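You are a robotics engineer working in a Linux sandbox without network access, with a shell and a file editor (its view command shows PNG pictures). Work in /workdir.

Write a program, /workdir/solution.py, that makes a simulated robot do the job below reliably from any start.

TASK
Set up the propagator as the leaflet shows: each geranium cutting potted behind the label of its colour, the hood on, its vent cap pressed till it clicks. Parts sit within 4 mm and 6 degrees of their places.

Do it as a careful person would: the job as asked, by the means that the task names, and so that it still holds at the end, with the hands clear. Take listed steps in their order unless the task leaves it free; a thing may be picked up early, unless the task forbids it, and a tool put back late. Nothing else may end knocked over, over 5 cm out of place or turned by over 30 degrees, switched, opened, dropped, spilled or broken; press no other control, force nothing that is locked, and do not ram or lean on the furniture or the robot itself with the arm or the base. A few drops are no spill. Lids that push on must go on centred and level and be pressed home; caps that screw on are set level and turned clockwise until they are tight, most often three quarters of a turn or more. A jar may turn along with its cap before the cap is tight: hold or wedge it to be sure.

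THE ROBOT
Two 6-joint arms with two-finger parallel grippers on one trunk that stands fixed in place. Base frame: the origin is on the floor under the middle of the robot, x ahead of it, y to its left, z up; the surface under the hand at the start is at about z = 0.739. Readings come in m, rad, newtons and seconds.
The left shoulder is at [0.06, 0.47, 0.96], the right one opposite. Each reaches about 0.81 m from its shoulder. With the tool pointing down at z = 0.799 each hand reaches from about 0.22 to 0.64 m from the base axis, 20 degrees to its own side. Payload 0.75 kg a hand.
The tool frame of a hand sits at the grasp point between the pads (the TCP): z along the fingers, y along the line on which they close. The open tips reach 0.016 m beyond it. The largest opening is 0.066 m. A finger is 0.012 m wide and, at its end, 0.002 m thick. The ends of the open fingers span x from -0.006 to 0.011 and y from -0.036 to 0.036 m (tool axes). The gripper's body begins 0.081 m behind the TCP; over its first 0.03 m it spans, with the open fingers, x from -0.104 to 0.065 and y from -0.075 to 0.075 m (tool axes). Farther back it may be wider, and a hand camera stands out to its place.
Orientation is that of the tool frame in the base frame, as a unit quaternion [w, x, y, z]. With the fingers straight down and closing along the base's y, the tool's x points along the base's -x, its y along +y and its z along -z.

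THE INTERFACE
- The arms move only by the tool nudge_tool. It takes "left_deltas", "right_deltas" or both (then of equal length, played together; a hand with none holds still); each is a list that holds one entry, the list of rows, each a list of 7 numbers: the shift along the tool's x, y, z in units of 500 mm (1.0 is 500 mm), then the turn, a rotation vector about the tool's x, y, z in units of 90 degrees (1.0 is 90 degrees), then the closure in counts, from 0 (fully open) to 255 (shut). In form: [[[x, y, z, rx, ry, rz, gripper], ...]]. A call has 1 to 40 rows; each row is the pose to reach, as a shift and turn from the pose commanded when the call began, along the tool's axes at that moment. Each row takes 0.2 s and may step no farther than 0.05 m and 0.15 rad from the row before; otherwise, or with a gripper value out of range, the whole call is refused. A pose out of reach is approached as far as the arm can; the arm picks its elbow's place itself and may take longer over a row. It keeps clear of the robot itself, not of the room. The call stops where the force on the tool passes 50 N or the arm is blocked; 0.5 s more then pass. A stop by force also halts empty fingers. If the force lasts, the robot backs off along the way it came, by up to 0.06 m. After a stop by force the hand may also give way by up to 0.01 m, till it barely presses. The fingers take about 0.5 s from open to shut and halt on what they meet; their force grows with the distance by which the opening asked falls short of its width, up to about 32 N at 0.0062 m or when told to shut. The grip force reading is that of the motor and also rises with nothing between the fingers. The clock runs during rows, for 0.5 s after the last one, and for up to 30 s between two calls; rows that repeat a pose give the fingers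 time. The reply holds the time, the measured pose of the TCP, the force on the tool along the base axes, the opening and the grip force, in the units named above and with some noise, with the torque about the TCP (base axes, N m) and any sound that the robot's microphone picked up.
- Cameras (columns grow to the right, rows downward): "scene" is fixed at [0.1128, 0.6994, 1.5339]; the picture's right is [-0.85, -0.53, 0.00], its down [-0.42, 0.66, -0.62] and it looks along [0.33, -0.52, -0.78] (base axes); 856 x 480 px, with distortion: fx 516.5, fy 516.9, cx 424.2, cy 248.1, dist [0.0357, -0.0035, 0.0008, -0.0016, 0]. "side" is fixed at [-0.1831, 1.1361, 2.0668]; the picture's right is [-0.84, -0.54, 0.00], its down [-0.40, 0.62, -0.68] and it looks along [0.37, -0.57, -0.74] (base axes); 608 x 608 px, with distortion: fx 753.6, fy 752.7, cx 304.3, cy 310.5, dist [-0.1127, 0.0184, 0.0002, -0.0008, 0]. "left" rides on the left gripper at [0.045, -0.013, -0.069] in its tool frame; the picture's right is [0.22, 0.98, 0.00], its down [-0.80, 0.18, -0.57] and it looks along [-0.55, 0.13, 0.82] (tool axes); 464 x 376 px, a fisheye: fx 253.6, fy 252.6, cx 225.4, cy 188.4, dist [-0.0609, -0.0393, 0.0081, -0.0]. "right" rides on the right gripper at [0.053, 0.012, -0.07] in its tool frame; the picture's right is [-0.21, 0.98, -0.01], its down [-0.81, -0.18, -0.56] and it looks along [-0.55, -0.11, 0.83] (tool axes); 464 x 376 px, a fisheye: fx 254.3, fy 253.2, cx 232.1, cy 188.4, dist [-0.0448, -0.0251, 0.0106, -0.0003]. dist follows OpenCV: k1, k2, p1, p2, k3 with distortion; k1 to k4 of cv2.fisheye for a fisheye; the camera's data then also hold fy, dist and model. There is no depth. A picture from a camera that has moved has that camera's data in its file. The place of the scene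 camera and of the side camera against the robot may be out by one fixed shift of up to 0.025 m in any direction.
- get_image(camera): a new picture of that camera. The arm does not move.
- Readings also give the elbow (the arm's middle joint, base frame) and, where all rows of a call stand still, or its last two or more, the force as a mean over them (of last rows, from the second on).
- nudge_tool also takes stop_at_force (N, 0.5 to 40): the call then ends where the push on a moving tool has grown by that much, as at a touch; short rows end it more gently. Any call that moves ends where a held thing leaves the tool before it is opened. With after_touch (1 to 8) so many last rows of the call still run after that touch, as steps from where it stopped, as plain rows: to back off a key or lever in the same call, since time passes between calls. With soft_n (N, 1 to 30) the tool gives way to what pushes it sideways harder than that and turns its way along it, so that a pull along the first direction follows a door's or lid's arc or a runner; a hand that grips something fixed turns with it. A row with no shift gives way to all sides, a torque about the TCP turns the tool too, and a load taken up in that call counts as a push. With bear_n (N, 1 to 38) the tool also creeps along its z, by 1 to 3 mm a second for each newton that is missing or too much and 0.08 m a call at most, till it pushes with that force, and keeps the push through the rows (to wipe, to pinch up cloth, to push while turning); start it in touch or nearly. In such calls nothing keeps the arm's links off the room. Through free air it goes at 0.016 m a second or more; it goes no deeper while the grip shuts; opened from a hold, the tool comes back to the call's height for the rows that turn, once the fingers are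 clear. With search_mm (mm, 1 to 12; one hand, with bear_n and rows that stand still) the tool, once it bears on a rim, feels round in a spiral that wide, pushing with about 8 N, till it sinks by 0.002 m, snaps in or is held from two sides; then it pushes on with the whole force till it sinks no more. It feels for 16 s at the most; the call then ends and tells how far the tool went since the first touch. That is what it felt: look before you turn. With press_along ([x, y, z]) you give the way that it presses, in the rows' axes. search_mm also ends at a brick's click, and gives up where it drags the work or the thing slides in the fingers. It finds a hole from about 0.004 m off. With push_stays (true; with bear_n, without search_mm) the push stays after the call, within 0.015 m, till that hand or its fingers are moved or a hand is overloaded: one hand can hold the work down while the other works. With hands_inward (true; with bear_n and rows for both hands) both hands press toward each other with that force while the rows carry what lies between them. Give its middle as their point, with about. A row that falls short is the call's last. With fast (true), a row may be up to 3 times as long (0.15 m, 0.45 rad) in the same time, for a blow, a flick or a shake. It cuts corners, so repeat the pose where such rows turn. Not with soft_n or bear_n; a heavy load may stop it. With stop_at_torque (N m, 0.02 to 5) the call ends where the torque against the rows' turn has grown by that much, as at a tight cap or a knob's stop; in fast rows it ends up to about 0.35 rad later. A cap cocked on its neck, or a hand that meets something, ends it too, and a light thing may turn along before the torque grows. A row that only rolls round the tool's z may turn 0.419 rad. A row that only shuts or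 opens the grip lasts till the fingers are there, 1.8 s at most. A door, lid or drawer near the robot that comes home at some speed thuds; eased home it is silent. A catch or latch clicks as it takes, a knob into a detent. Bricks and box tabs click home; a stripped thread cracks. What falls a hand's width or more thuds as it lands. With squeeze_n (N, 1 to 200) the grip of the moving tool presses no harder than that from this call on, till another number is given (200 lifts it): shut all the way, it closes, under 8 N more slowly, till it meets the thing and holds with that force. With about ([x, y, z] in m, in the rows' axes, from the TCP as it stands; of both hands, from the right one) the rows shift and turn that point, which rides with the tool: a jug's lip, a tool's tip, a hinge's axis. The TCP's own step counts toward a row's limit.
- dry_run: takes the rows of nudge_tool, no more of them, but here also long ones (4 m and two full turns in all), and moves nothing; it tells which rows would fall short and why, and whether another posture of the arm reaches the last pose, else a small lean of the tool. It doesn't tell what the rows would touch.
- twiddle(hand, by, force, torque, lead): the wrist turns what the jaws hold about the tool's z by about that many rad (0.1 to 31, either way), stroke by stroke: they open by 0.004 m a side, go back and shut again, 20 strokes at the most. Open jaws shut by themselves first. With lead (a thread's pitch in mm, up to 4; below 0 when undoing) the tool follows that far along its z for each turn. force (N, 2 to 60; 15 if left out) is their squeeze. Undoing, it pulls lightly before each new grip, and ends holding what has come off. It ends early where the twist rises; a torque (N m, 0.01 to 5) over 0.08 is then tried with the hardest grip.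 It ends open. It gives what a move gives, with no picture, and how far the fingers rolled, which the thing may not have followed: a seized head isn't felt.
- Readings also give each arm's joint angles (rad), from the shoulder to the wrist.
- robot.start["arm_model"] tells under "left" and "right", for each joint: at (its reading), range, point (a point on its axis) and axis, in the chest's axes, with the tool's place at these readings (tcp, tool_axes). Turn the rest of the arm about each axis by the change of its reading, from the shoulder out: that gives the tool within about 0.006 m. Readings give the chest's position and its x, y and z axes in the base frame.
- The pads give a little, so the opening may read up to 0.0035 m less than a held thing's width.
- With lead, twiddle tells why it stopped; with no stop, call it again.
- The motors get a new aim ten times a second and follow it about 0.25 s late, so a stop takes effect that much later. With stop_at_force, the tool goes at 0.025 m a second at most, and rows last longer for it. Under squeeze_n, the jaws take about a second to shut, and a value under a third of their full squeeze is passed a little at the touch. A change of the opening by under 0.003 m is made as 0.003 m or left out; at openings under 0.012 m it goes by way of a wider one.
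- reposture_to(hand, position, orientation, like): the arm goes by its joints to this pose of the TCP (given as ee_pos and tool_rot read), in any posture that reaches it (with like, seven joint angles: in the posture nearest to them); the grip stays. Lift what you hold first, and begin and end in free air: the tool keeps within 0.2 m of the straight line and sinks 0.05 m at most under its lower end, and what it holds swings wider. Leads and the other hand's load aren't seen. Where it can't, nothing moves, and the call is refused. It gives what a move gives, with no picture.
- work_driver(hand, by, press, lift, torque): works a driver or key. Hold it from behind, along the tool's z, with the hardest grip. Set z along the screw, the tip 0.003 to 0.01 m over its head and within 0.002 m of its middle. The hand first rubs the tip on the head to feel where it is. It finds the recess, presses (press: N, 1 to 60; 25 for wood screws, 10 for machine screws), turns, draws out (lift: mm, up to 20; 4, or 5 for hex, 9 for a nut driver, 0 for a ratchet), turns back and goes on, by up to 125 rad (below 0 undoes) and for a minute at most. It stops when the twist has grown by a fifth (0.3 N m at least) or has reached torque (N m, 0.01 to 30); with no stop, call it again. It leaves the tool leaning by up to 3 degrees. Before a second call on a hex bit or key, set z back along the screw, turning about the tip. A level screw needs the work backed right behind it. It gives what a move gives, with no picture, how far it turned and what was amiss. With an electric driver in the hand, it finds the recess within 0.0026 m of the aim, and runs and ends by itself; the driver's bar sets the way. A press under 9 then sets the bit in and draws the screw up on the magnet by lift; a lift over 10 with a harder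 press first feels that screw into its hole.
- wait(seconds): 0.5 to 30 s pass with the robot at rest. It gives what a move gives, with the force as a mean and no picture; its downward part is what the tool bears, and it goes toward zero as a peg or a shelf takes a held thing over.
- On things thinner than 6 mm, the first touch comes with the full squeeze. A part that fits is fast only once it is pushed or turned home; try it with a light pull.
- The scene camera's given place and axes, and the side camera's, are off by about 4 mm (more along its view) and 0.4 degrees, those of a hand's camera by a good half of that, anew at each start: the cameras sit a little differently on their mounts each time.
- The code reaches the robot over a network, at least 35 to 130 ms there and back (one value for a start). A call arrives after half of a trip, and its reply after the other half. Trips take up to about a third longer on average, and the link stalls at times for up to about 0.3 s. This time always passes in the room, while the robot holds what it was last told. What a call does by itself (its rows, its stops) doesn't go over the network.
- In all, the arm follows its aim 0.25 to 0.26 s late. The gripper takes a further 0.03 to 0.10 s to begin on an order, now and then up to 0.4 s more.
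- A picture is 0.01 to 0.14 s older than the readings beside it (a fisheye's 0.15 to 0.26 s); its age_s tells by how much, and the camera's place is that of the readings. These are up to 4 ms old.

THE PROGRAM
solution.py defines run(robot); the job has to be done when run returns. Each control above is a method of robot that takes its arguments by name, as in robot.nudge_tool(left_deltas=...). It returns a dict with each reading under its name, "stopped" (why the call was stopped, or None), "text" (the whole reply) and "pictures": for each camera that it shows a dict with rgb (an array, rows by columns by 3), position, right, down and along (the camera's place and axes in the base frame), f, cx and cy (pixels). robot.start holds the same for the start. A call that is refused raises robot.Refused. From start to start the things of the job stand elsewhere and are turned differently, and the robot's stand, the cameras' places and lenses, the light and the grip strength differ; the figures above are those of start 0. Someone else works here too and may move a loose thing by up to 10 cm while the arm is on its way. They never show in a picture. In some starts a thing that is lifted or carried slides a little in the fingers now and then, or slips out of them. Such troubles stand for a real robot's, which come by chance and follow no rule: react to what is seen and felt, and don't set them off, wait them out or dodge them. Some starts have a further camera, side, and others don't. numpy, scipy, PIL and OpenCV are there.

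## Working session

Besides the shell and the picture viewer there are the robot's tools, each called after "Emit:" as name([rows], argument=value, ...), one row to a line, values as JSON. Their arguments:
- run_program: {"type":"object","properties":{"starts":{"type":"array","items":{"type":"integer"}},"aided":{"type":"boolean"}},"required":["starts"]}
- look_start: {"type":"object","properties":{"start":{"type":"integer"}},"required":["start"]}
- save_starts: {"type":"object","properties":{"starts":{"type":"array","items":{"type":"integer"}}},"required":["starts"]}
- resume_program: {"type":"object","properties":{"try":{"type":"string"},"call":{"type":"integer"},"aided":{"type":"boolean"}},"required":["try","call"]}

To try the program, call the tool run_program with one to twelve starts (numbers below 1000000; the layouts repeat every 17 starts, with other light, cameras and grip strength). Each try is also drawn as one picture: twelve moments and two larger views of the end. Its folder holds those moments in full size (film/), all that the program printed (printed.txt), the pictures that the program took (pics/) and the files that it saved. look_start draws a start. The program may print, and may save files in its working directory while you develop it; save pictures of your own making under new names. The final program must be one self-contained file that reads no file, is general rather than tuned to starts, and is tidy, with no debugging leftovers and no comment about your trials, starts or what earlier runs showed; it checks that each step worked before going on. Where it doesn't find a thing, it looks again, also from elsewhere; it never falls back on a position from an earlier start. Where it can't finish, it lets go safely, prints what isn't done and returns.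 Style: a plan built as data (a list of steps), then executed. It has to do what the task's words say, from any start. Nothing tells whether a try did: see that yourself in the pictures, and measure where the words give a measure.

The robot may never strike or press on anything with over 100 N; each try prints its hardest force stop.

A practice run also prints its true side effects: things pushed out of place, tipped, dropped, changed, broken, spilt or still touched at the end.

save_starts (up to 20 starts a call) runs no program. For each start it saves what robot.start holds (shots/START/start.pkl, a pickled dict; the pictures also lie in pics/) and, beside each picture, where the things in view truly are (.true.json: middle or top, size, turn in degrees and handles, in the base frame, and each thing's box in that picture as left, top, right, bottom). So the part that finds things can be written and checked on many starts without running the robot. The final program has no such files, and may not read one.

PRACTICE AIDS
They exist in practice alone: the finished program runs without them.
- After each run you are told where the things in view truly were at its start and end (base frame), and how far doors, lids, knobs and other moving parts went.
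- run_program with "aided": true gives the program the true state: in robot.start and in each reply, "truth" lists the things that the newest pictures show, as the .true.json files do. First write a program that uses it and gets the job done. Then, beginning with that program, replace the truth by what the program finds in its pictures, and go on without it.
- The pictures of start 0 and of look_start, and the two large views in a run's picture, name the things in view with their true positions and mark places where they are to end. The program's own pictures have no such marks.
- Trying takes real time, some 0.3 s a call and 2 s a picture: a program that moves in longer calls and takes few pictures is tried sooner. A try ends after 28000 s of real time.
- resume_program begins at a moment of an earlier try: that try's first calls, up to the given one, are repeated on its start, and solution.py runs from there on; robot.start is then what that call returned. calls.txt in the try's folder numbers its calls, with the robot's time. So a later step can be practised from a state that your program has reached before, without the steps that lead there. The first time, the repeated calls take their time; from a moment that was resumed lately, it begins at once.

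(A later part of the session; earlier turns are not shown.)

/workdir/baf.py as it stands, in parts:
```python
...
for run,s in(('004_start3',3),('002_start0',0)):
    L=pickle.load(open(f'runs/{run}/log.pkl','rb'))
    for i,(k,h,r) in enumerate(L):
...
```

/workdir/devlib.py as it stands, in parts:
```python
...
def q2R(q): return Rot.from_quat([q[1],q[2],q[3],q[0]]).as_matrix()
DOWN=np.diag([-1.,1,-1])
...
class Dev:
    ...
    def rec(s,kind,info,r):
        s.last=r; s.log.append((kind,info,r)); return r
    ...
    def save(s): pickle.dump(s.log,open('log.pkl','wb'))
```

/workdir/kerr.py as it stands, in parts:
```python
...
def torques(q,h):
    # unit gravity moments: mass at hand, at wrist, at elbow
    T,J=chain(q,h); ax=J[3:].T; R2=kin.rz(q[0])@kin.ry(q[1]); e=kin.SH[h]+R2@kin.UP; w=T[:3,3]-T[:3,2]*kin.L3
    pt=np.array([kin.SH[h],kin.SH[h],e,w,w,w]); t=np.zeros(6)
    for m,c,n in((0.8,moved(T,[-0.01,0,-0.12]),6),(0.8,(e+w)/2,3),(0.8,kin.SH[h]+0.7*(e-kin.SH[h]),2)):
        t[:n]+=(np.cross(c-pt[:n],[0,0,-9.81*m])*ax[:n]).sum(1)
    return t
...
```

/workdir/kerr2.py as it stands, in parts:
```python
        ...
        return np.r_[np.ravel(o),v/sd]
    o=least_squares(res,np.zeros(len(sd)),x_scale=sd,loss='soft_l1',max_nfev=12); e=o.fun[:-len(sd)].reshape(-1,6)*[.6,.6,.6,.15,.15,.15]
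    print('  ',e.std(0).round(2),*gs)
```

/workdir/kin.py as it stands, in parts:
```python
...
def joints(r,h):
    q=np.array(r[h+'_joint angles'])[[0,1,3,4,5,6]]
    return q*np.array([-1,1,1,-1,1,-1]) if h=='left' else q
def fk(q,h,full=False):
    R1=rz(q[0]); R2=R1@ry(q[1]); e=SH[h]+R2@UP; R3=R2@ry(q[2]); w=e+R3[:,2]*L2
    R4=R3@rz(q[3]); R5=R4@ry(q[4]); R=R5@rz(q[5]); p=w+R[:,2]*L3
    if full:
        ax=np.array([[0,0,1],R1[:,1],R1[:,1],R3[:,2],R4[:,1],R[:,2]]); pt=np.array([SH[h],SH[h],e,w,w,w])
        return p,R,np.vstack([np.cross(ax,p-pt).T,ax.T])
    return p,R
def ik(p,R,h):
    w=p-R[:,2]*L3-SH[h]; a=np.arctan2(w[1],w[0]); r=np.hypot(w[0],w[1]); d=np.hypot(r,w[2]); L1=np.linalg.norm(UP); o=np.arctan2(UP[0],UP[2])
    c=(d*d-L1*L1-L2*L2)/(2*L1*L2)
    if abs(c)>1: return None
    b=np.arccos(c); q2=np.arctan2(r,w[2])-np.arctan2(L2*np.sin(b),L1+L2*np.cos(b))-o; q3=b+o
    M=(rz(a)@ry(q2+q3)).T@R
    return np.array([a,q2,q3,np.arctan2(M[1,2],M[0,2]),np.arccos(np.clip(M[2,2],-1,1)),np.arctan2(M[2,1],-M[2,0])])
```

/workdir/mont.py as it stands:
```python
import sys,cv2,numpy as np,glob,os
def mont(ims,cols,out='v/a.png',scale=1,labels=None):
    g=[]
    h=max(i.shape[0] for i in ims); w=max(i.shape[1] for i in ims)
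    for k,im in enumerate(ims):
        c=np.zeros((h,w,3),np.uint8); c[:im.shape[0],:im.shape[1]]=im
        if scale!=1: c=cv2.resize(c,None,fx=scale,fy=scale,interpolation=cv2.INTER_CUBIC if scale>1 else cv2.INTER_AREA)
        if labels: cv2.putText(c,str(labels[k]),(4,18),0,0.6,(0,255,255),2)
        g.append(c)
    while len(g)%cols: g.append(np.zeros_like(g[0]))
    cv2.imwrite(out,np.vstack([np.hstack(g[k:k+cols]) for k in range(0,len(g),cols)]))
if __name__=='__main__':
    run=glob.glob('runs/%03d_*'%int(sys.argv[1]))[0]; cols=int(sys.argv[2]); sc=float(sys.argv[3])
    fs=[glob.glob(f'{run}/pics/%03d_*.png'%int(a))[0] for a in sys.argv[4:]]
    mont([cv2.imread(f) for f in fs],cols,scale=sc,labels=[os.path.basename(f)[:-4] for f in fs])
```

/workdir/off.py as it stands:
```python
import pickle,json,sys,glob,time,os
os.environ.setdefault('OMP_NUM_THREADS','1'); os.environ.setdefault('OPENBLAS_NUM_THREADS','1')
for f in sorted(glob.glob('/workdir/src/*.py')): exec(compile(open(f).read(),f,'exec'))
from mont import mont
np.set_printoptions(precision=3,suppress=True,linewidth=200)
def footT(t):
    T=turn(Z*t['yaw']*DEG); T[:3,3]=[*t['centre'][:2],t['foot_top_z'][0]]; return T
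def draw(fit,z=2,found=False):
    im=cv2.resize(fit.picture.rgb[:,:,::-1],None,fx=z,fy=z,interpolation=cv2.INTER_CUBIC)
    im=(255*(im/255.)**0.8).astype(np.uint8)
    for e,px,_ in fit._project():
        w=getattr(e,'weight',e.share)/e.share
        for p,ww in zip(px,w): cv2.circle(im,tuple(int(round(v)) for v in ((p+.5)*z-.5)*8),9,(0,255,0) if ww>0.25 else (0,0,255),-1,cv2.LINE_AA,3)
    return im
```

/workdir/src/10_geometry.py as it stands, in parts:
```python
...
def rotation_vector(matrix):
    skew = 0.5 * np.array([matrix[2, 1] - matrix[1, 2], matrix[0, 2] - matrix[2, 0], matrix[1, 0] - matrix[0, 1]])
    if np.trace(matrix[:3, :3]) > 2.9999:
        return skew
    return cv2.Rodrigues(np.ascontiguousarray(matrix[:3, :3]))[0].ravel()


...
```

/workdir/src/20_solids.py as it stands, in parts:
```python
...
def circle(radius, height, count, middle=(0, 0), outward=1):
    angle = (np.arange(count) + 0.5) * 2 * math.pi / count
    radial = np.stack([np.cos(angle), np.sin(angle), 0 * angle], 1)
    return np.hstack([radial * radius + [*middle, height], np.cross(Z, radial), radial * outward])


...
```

```bash
cd /workdir && sed -i "s/for gs in \[.*\]:/for gs in [('base',),('base','comp'),('base','play'),('base','dirn')]:/; s/,max_nfev=12//; s/loss='soft_l1'/loss='linear'/; s/print('  ',e.std(0).round(2),\*gs)/print('  ',e.std(0).round(2),*gs,*([(o.x[:6]\/DEG).round(1),(o.x[12:18]\/spread(1,1)).round(1)] if len(gs)==1 else [(o.x[18:]\/DEG).round(2)]))/" kerr2.py && python kerr2.py 003_start2 003_start14 003_start15
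cat > t2.py <<'E'
from off import *
import kin
sys.argv=sys.argv[:1]
from kerr import torques
ims=[]
def plot(x,y,c,mk,yr):
    im=np.full((260,300,3),255,np.uint8); x0,x1=x.min()-1e-3,x.max()+1e-3
    for v in range(-60,61,10):
        if abs(v)<=yr: cv2.line(im,(0,int(130-v/yr*125)),(300,int(130-v/yr*125)),(200,200,200) if v else (0,0,0)); cv2.putText(im,str(v),(0,int(130-v/yr*125)),0,.35,(0,0,0))
    for a,b,cc,m in zip(x,y,c,mk): cv2.circle(im,(int(20+(a-x0)/(x1-x0)*270),int(130-b/yr*125)),3,(int(127-127*cc),int(150-150*abs(cc)),int(127+127*cc)),-1 if m else 1)
    cv2.putText(im,'%.2f..%.2f'%(x0,x1),(180,255),0,.4,(0,0,0)); return im
for run in ('003_start15','003_start2','003_start14'):
    L=pickle.load(open(f'runs/{run}/log.pkl','rb')); prev=L[0][2]; D=[]
    for k,info,r in L:
        if k=='move':
            h=info[0]; q=kin.joints(r,h); D.append(np.r_[q-kin.joints(prev,h),kin.ik(info[1],info[2],h)-q,torques(q,h),h=='left']); prev=r
    D=np.array(D); m=np.abs(D[:,:6]).max(1)>0.05
    for j in range(6): ims.append(plot(D[m,12+j] if j else D[m,0],D[m,6+j]*1000,np.tanh(D[m,j]/0.05),D[m,18],60 if j in(1,2) else 20))
mont(ims,6)
E
python t2.py
```

```text
003_start2 left 36
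   [0.38 0.3  0.29 0.06 0.07 0.04] base [-0.4  0.2 -0.   1.5 -2.8 -1.4] [-10.2  -0.9  -0.8   0.1  -0.3  -0. ]
   [0.38 0.3  0.29 0.06 0.07 0.04] base comp [ 0.    0.   -0.03  0.08 -0.01  0.39]
   [0.38 0.3  0.29 0.06 0.07 0.04] base play [-0.    0.01 -0.    0.01  0.    0.02]
   [0.38 0.3  0.27 0.06 0.07 0.04] base dirn [-0.01  0.09 -0.01 -0.01 -0.01 -0.01]
003_start2 right 24
   [0.3  0.32 0.37 0.08 0.1  0.06] base [-1.2 -0.1 -0.2  4.6 -0.4 -0.9] [-1.9 -4.9 -0.7  0.2  0.  -0.1]
   [0.3  0.31 0.35 0.08 0.1  0.06] base comp [-0.   -0.    0.07  0.2  -0.05  0.62]
   [0.3  0.32 0.37 0.08 0.1  0.05] base play [-0.   -0.   -0.01  0.02  0.01  0.04]
   [0.31 0.31 0.35 0.08 0.1  0.05] base dirn [-0.02 -0.02  0.01 -0.05  0.01 -0.01]
003_start14 left 36
   [0.4  0.22 0.23 0.07 0.08 0.08] base [-0.2 -0.2  0.   1.  -2.3  1.3] [-8.6 -1.   0.   0.2  0.1 -0. ]
   [0.4  0.23 0.23 0.07 0.08 0.08] base comp [-0.   -0.01 -0.02  0.01 -0.06  0.12]
   [0.41 0.22 0.23 0.07 0.08 0.08] base play [ 0.   -0.01  0.   -0.01 -0.01  0.01]
   [0.4  0.21 0.23 0.07 0.08 0.07] base dirn [-0.01  0.    0.   -0.01  0.   -0.03]
003_start14 right 24
   [0.23 0.29 0.36 0.05 0.05 0.04] base [-0.4 -0.4 -0.   1.5 -2.2  4.8] [-7.9 -1.2  0.8 -0.1  0.2 -0. ]
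   [0.23 0.29 0.33 0.05 0.06 0.04] base comp [ 0.    0.   -0.09 -0.01  0.01  0.34]
   [0.23 0.29 0.35 0.05 0.05 0.04] base play [ 0.   -0.01 -0.   -0.03 -0.01  0.01]
   [0.23 0.3  0.35 0.05 0.05 0.04] base dirn [-0.   -0.02 -0.01  0.01 -0.01  0.  ]
003_start15 left 36
   [0.28 0.36 0.3  0.07 0.07 0.05] base [ 0.7 -0.2 -0.1 -2.5 -0.1 -3.1] [-1.7  1.7 -0.2 -0.  -0.1  0.1]
   [0.26 0.36 0.28 0.08 0.07 0.05] base comp [-0.   -0.01 -0.06 -0.18  0.02  0.25]
   [0.28 0.36 0.3  0.07 0.07 0.05] base play [ 0.   -0.01 -0.   -0.01  0.    0.03]
   [0.28 0.36 0.3  0.07 0.07 0.05] base dirn [-0.01  0.02  0.01  0.01 -0.   -0.02]
003_start15 right 24
   [0.27 0.26 0.28 0.06 0.07 0.04] base [ 0.7  0.3 -0.6 -2.2  0.2 -2.4] [-2.2  1.1 -1.  -0.3 -0.3  0.1]
   [0.27 0.26 0.27 0.06 0.07 0.04] base comp [ 0.    0.01 -0.04 -0.08 -0.02  0.78]
   [0.27 0.27 0.27 0.06 0.07 0.03] base play [ 0.    0.01 -0.02 -0.01  0.    0.04]
   [0.27 0.26 0.27 0.06 0.07 0.04] base dirn [ 0.    0.01 -0.01  0.01 -0.01 -0.  ]
```

View /workdir/v/a.png

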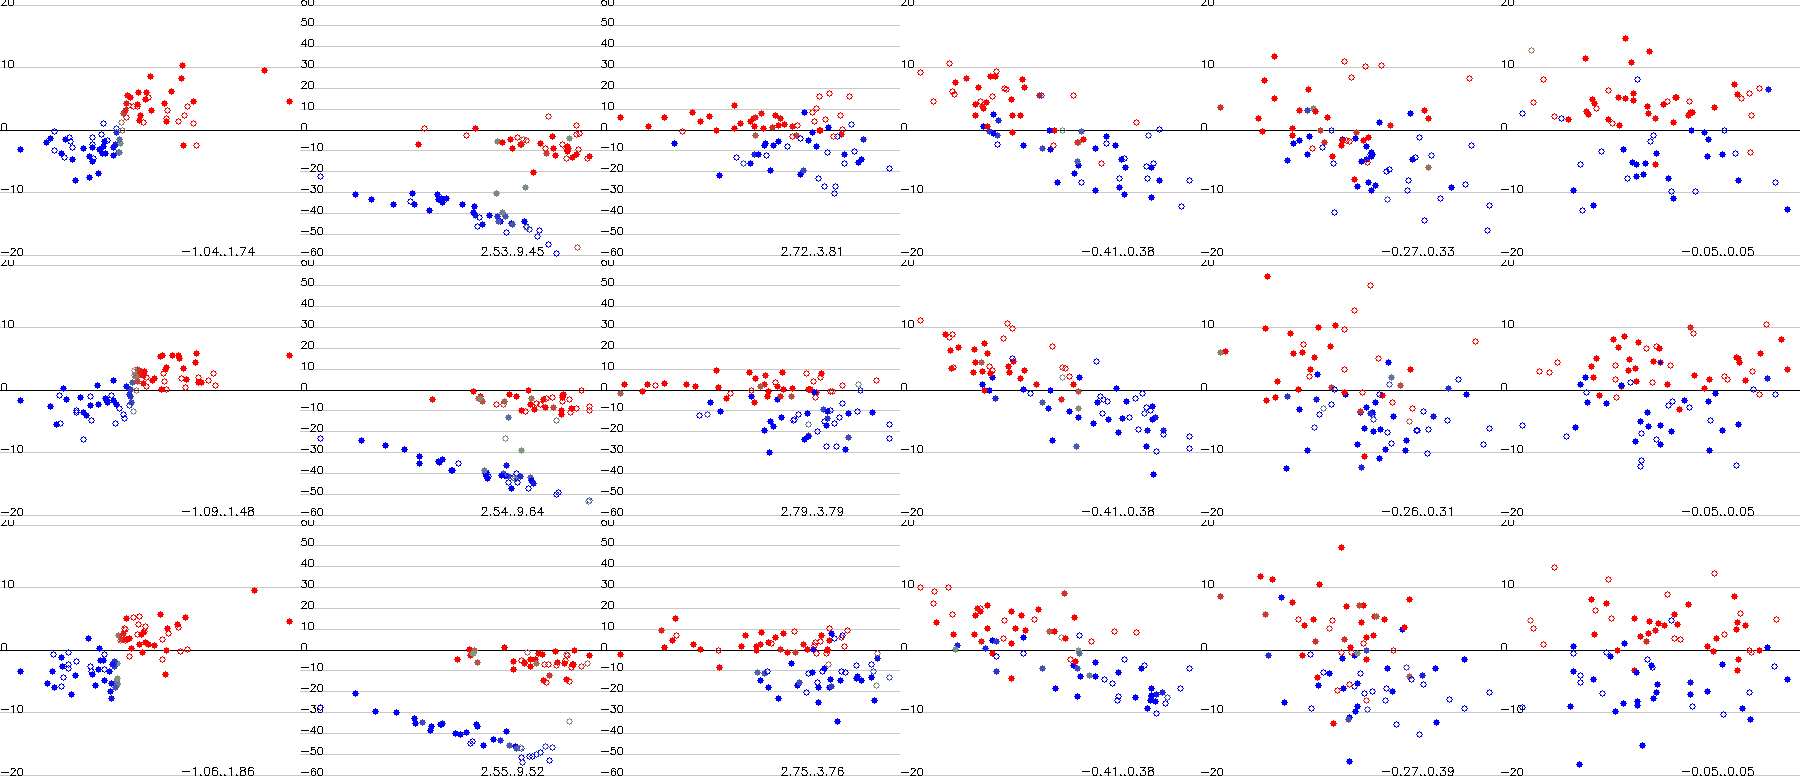

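```bash
cd /workdir
cat > ex4.py <<'E'
def play(d,h,Q,tag):
    P=[fk(q,h) for q in Q]; p0,R0=d.cmd[h]
    rows=[[*map(float,R0.T@(a-p0)/0.5),*map(float,Rot.from_matrix(R0.T@b).as_rotvec()/(np.pi/2)),d.grip[h]] for a,b in P]
    r=d.r.nudge_tool(**{h+'_deltas':[rows]}); d.cmd[h]=P[-1]; d.rec('play',(h,tag,np.array(Q)),r); return joints(r,h)
def run(robot):
    d=Dev(robot); h='left'; p=np.array([0.48,0.2,0.93])
    try:
        robot.reposture_to(hand='right',position=[0.3,-0.45,1.0],orientation=[0,0,1,0])
        robot.reposture_to(hand=h,position=list(p),orientation=[0,0,1,0]); d.cmd[h]=(p,DOWN)
        q=ik(p,DOWN,h); A=np.array([.015,.07,-.04,.025,.025,.025]); mid=np.array([0,-.022,-.006,0,0,0])
        for tag,prof in(('fast',[.5,0,0]),('slow',[.6,.4,.3,.2,.1,0,0]),('ease',[.6,.35,.2,.1,.05,.02,0,0])):
            for k in (0,0,0,0,1,2,3,4,5,6):
                t=q+k*.001; play(d,h,[t-A,t-A]+[t-A*f for f in prof],tag)
        B=np.array([.012,.04,.025,.018,.018,.018])
        for k in (0,0,0,0,1,2,3,4,5,6):
            t=q+k*.001+mid; play(d,h,[t+B*(-1)**i*(1-i/14) for i in range(15)],'dither')
        play(d,h,[q-A,q-A,q-A/2,q,q],'x')
        for k in range(1,16): play(d,h,[q+np.sign(A)*k*.0015],'creep')
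    finally: d.save()
E
cat devlib.py kin.py ex4.py > solution.py
```

```text
(no output)
```

Emit:
run_program(starts=[0], aided=true)

```text
start 0: the program crashed; ended at 68 s after 33 calls; force stops 0; side effects: none; picture: runs/006_start0/film.png
truly, at the start (base frame, m): propagator base middle [0.521, 0.179, 0.761], turned -89.0 degrees; pot grid middle [0.385, 0.17, 0.743], turned -91.0 degrees; clay pot middle [0.334, 0.381, 0.764], turned -134.0 degrees; red geranium cutting middle [0.476, -0.03, 0.787], turned -19.0 degrees; red plant label middle [0.62, 0.561, 0.774], turned 104.0 degrees; clay pot middle [0.301, 0.502, 0.764], turned 80.0 degrees; white geranium cutting middle [0.393, -0.042, 0.787], turned -107.0 degrees; white plant label middle [0.614, 0.422, 0.774], turned 94.0 degrees; clay pot middle [0.456, 0.371, 0.764], turned -86.0 degrees; pink geranium cutting middle [0.405, -0.129, 0.787], turned -169.0 degrees; pink plant label middle [0.594, 0.471, 0.774], turned 94.0 degrees; clay pot middle [0.46, 0.485, 0.764], turned 160.0 degrees; purple geranium cutting middle [0.467, -0.141, 0.787], turned -83.0 degrees; purple plant label middle [0.592, 0.518, 0.774], turned 99.0 degrees; clear hood middle [0.677, 0.097, 0.794], turned -92.0 degrees; vent cap middle [0.609, -0.155, 0.748], turned -110.0 degrees
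truly, at the end (base frame, m): propagator base middle [0.521, 0.179, 0.761], turned -89.0 degrees; pot grid middle [0.385, 0.17, 0.743], turned -91.0 degrees; clay pot middle [0.334, 0.381, 0.764], turned -134.0 degrees; red geranium cutting middle [0.476, -0.03, 0.787], turned -19.0 degrees; red plant label middle [0.62, 0.561, 0.774], turned 104.0 degrees; clay pot middle [0.301, 0.502, 0.764], turned 80.0 degrees; white geranium cutting middle [0.393, -0.042, 0.787], turned -107.0 degrees; white plant label middle [0.614, 0.422, 0.774], turned 94.0 degrees; clay pot middle [0.456, 0.371, 0.764], turned -86.0 degrees; pink geranium cutting middle [0.405, -0.129, 0.787], turned -169.0 degrees; pink plant label middle [0.594, 0.471, 0.774], turned 94.0 degrees; clay pot middle [0.46, 0.485, 0.764], turned 160.0 degrees; purple geranium cutting middle [0.467, -0.141, 0.787], turned -83.0 degrees; purple plant label middle [0.592, 0.518, 0.774], turned 99.0 degrees; clear hood middle [0.677, 0.097, 0.794], turned -92.0 degrees; vent cap middle [0.609, -0.155, 0.748], turned -110.0 degrees
Traceback (most recent call last):
  File "solution.py", line 74, in run
    t=q+k*.001+mid; play(d,h,[t+B*(-1)**i*(1-i/14) for i in range(15)],'dither')
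                    ~~~~^^^^^^^^^^^^^^^^^^^^^^^^^^^^^^^^^^^^^^^^^^^^^^^^^^^^^^^^
  File "solution.py", line 62, in play
    r=d.r.nudge_tool(**{h+'_deltas':[rows]}); d.cmd[h]=P[-1]; d.rec('play',(h,tag,np.array(Q)),r); return joints(r,h)
Refused: row 2 steps farther than a row can; nothing moved
```

```bash
cd /workdir && cat > t3.py <<'E'
from off import *
import kin
L=pickle.load(open(sys.argv[1]+'/log.pkl','rb')); q0=None
for k,info,r in L:
    if k=='play':
        q=kin.joints(r,'left'); q0=info[2][-1] if q0 is None else q0
        print(info[1],((info[2][-1]-q0)[0]*1000).round(1),((info[2][-1]-q)*1000).round(0),r['left_ft_force'])
E
python t3.py runs/006_start0
sed -i "s/for tag,prof in(.*):$/for tag,prof in():/; s/B=np.array(\[.012,.04,.025,.018,.018,.018\])/B=np.array([.012,.04,-.025,.018,.018,.018])/" ex4.py; cat devlib.py kin.py ex4.py > solution.py
```

```text
fast 0.0 [  1.   2. -25.   3.   8.  -0.] [-8.7, 4.8, -2.0]
fast 0.0 [  5.  -3. -18.   2.   6.   3.] [-9.4, 5.1, -1.1]
fast 0.0 [  3.  -5. -16.   2.   8.   1.] [-10.7, 5.3, -1.7]
fast 0.0 [-0. -8. -9.  3.  4. -2.] [-9.7, 6.8, -2.2]
fast 1.0 [  1.  -6. -13.   6.   5.  -1.] [-8.8, 5.8, -2.5]
fast 2.0 [  2.   1. -21.   2.   8.  -0.] [-7.1, 4.1, -1.3]
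fast 3.0 [  3.  -7. -13.   1.   4.   3.] [-10.5, 5.5, -2.1]
fast 4.0 [  5.  -4. -14.   1.   1.   2.] [-8.3, 6.8, -2.6]
fast 5.0 [  3.  -5. -18.   5.   8.   1.] [-9.9, 5.0, -1.9]
fast 6.0 [  2.  -6. -12.   4.   3.   2.] [-10.3, 5.6, -0.9]
slow 0.0 [  3. -10.  -7.  -2.  -1.   3.] [-8.4, 6.0, -1.2]
slow 0.0 [  3.  -7. -12.   3.   3.   7.] [-9.2, 5.3, -2.2]
slow 0.0 [ 5. -7. -9. -2.  1.  1.] [-10.2, 5.9, -1.9]
slow 0.0 [  3.  -1. -16.   2.   4.   7.] [-6.2, 3.9, 0.4]
slow 1.0 [  2.  -4. -15.   3.   4.   6.] [-9.6, 5.2, -1.7]
slow 2.0 [  5.  -6. -12.  -1.   3.   2.] [-7.3, 4.3, -0.9]
slow 3.0 [  3.  -5. -13.   3.   6.  -1.] [-8.2, 5.7, -1.2]
slow 4.0 [  4.  -3. -19.   4.   8.  -0.] [-10.2, 6.2, -1.9]
slow 5.0 [  3.  -5. -16.   3.   2.   1.] [-9.2, 5.7, -2.2]
slow 6.0 [  4.  -9. -10.  -1.   5.   7.] [-9.4, 5.3, -1.5]
ease 0.0 [  3.  -3. -14.   3.   6.   3.] [-8.3, 5.7, -1.8]
ease 0.0 [  3.  -7. -11.   0.   4.   3.] [-10.6, 6.2, -1.8]
ease 0.0 [ 3. -8. -7.  3.  1.  8.] [-10.1, 6.0, -1.1]
ease 0.0 [  3.  -7. -14.   2.   8.   1.] [-9.4, 6.3, -1.3]
ease 1.0 [  2.  -4. -13.   4.   5.   6.] [-9.5, 5.6, -1.1]
ease 2.0 [  2.  -5. -16.   4.   6.   2.] [-10.1, 5.2, -2.0]
ease 3.0 [  3.  -4. -16.   1.   7.   1.] [-9.0, 6.4, -1.5]
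ease 4.0 [ 2. -8. -8.  4.  3.  4.] [-6.8, 3.9, -1.2]
ease 5.0 [  3. -10.  -2.   5.  -3.   5.] [-5.5, 2.2, 0.1]
ease 6.0 [  4. -11.  -3.   4.  -4.   4.] [-7.6, 5.2, -0.9]
```

Emit:
run_program(starts=[0], aided=true)

```text
start 0: the program ran to its end; ended at 52 s after 28 calls; force stops 0; side effects: none; picture: runs/007_start0/film.png
truly, at the start (base frame, m): propagator base middle [0.521, 0.179, 0.761], turned -89.0 degrees; pot grid middle [0.385, 0.17, 0.743], turned -91.0 degrees; clay pot middle [0.334, 0.381, 0.764], turned -134.0 degrees; red geranium cutting middle [0.476, -0.03, 0.787], turned -19.0 degrees; red plant label middle [0.62, 0.561, 0.774], turned 104.0 degrees; clay pot middle [0.301, 0.502, 0.764], turned 80.0 degrees; white geranium cutting middle [0.393, -0.042, 0.787], turned -107.0 degrees; white plant label middle [0.614, 0.422, 0.774], turned 94.0 degrees; clay pot middle [0.456, 0.371, 0.764], turned -86.0 degrees; pink geranium cutting middle [0.405, -0.129, 0.787], turned -169.0 degrees; pink plant label middle [0.594, 0.471, 0.774], turned 94.0 degrees; clay pot middle [0.46, 0.485, 0.764], turned 160.0 degrees; purple geranium cutting middle [0.467, -0.141, 0.787], turned -83.0 degrees; purple plant label middle [0.592, 0.518, 0.774], turned 99.0 degrees; clear hood middle [0.677, 0.097, 0.794], turned -92.0 degrees; vent cap middle [0.609, -0.155, 0.748], turned -110.0 degrees
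truly, at the end (base frame, m): propagator base middle [0.521, 0.179, 0.761], turned -89.0 degrees; pot grid middle [0.385, 0.17, 0.743], turned -91.0 degrees; clay pot middle [0.334, 0.381, 0.764], turned -134.0 degrees; red geranium cutting middle [0.476, -0.03, 0.787], turned -19.0 degrees; red plant label middle [0.62, 0.561, 0.774], turned 104.0 degrees; clay pot middle [0.301, 0.502, 0.764], turned 80.0 degrees; white geranium cutting middle [0.393, -0.042, 0.787], turned -107.0 degrees; white plant label middle [0.614, 0.422, 0.774], turned 94.0 degrees; clay pot middle [0.456, 0.371, 0.764], turned -86.0 degrees; pink geranium cutting middle [0.405, -0.129, 0.787], turned -169.0 degrees; pink plant label middle [0.594, 0.471, 0.774], turned 94.0 degrees; clay pot middle [0.46, 0.485, 0.764], turned 160.0 degrees; purple geranium cutting middle [0.467, -0.141, 0.787], turned -83.0 degrees; purple plant label middle [0.592, 0.518, 0.774], turned 99.0 degrees; clear hood middle [0.677, 0.097, 0.794], turned -92.0 degrees; vent cap middle [0.609, -0.155, 0.748], turned -110.0 degrees
```

```bash
cd /workdir && cat > t3.py <<'E'
from off import *
import kin
from devlib import q2R
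L=pickle.load(open(sys.argv[1]+'/log.pkl','rb')); q0=None
for k,info,r in L[int(sys.argv[2]):]:
    if k=='play':
        q=kin.joints(r,'left'); q0=info[2][-1] if q0 is None else q0; p,R=kin.fk(info[2][-1],'left')
        print(info[1],((info[2][-1]-q)*1000).round(0),((q-q0)*1000).round(0),((r['left_ee_pos']-p)*1000).round(1),(rotation_vector(q2R(r['left_tool_rot'])@R.T)*1000).round(0))
E
python t3.py runs/007_start0 0; python t3.py runs/006_start0 21
```

```text
dither [ -0. -30. -10.   0.   3.  -0.] [ 0. 30. 10. -0. -3.  0.] [ -2.    1.8 -18.4] [21. 32.  0.]
dither [  1. -30.  -1.   2.  -3.  -0.] [-1. 30.  1. -2.  3.  0.] [ -1.2   0.3 -15.3] [17. 28. -0.]
dither [ -0. -30.  -4.   0.  -1.  -2.] [ 0. 30.  4. -0.  1.  2.] [ -1.8   0.8 -16.6] [19. 28. -2.]
dither [ -0. -27.  -8.  -2.  -1.  -0.] [ 0. 27.  8.  2.  1.  0.] [ -2.    1.7 -16. ] [21. 30.  0.]
dither [  2. -26.   0.  -1.  -5.   1.] [-1. 27.  1.  2.  6.  0.] [ -1.3   0.3 -12.9] [17. 24.  0.]
dither [  2. -28.  -9.  -3.   1.   2.] [ 0. 30. 11.  5.  1.  0.] [ -2.2   1.8 -16.9] [22. 28.  0.]
dither [ -1. -27.  -8.  -2.   2.   1.] [ 4. 30. 11.  5.  1.  2.] [ -1.6   1.8 -16.3] [20. 26.  1.]
dither [ -0. -30.  -6.   1.   3.  -2.] [ 4. 34. 10.  3.  1.  6.] [ -1.5   0.6 -16.9] [17. 28. -1.]
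dither [  1. -31.  -3.  -2.  -3.  -1.] [ 4. 36.  8.  7.  8.  6.] [ -1.6   1.1 -16.2] [21. 28. -1.]
dither [  2. -30.   2.  -3.  -2.  -3.] [ 4. 36.  4.  9.  8.  9.] [ -1.    0.4 -14.7] [18. 24. -5.]
x [  7.  -8. -14.   0.  10.   8.] [ -7.  30.  20.  -0. -10.  -8.] [-3.3 -1.2 -8.3] [ 6. 10.  4.]
creep [  4.  -7. -15.   2.  10.   6.] [-3. 30. 20. -0. -8. -5.] [-2.9 -1.1 -7.9] [ 4. 10.  4.]
creep [  3.  -5. -17.   3.  11.   6.] [ 0. 30. 20. -0. -8. -3.] [-2.8 -0.9 -7.6] [2. 9. 5.]
creep [  2.  -4. -18.   3.  13.   4.] [ 2. 30. 20.  2. -8.  0.] [-2.5  0.  -7.4] [-0.  7.  5.]
creep [  2.  -2. -20.   4.  14.   6.] [ 4. 30. 20.  2. -8.  0.] [-3.  -0.3 -7. ] [-0.  8.  5.]
creep [  3.  -7. -14.  -1.   4.   0.] [ 4. 36. 13.  9.  4.  7.] [-3.6  0.5 -7.5] [12. 14. -3.]
creep [  3.  -6. -14.   0.   3.  -2.] [ 6. 37. 11.  9.  6. 11.] [-3.8  0.3 -7.7] [10. 15. -4.]
creep [  3.  -5. -15.   2.   5.  -2.] [ 7. 37. 11.  9.  6. 12.] [-3.3  0.2 -7.1] [ 8. 15. -4.]
creep [  3.  -5. -17.   3.   6.  -2.] [ 9. 39. 11.  9.  6. 14.] [-3.4  0.3 -7.8] [ 6. 14. -4.]
creep [  1.  -8. -11.   3.   4.  -3.] [12. 43.  4. 10. 10. 16.] [-2.6  0.5 -6.8] [ 6. 14. -3.]
creep [  3.  -6. -12.   3.   2.  -1.] [12. 43.  3. 12. 13. 16.] [-3.  -0.1 -6.5] [ 6. 15. -3.]
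creep [  0.  -6. -13.   5.   4.  -3.] [16. 44.  3. 12. 13. 19.] [-2.7  0.5 -6.2] [ 4. 15. -3.]
creep [  2.  -4. -15.   4.   5.  -1.] [16. 44.  3. 14. 13. 19.] [-3.6  0.2 -6.7] [ 5. 14. -3.]
creep [  1.  -5. -14.   6.   7.  -2.] [18. 46.  1. 14. 13. 21.] [-3.1  0.1 -7.2] [ 3. 13. -2.]
creep [  2.  -8. -11.   5.   3.  -0.] [19. 51. -4. 16. 18. 21.] [-2.8 -0.  -7.3] [ 5. 15. -0.]
creep [  1.  -7. -12.   6.   5.  -1.] [21. 51. -4. 16. 18. 23.] [-3.4 -0.1 -6.8] [ 3. 14.  0.]
ease [  3.  -3. -14.   3.   6.   3.] [-3.  3. 14. -3. -6. -3.] [-3.2 -0.1 -5.9] [ 4. 10.  2.]
ease [  3.  -7. -11.   0.   4.   3.] [-3.  7. 11. -0. -4. -3.] [-2.7  0.  -6.1] [ 6. 10. -0.]
ease [ 3. -8. -7.  3.  1.  8.] [-3.  8.  7. -3. -1. -8.] [-2.6 -1.  -6.2] [ 6. 12.  6.]
ease [  3.  -7. -14.   2.   8.   1.] [-3.  7. 14. -2. -8. -1.] [-2.7 -0.5 -6.9] [ 6. 10. -2.]
ease [  2.  -4. -13.   4.   5.   6.] [-1.  5. 14. -3. -4. -5.] [-3.2 -0.4 -6.2] [ 4. 12.  6.]
ease [  2.  -5. -16.   4.   6.   2.] [ 0.  7. 18. -2. -4.  0.] [-3.5 -0.1 -6.9] [ 3. 14.  0.]
ease [  3.  -4. -16.   1.   7.   1.] [ 0.  7. 19.  2. -4.  2.] [-3.3  0.2 -6.2] [ 5. 12. -1.]
ease [ 2. -8. -8.  4.  3.  4.] [ 2. 12. 12. -0.  1.  0.] [-2.4 -0.7 -6.5] [ 4. 12.  3.]
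ease [  3. -10.  -2.   5.  -3.   5.] [ 2. 15.  7. -0.  8.  0.] [-2.4 -1.1 -5.9] [ 6. 14.  3.]
ease [  4. -11.  -3.   4.  -4.   4.] [ 2. 17.  9.  2. 10.  2.] [-2.9 -1.5 -6. ] [ 5. 14.  3.]
```

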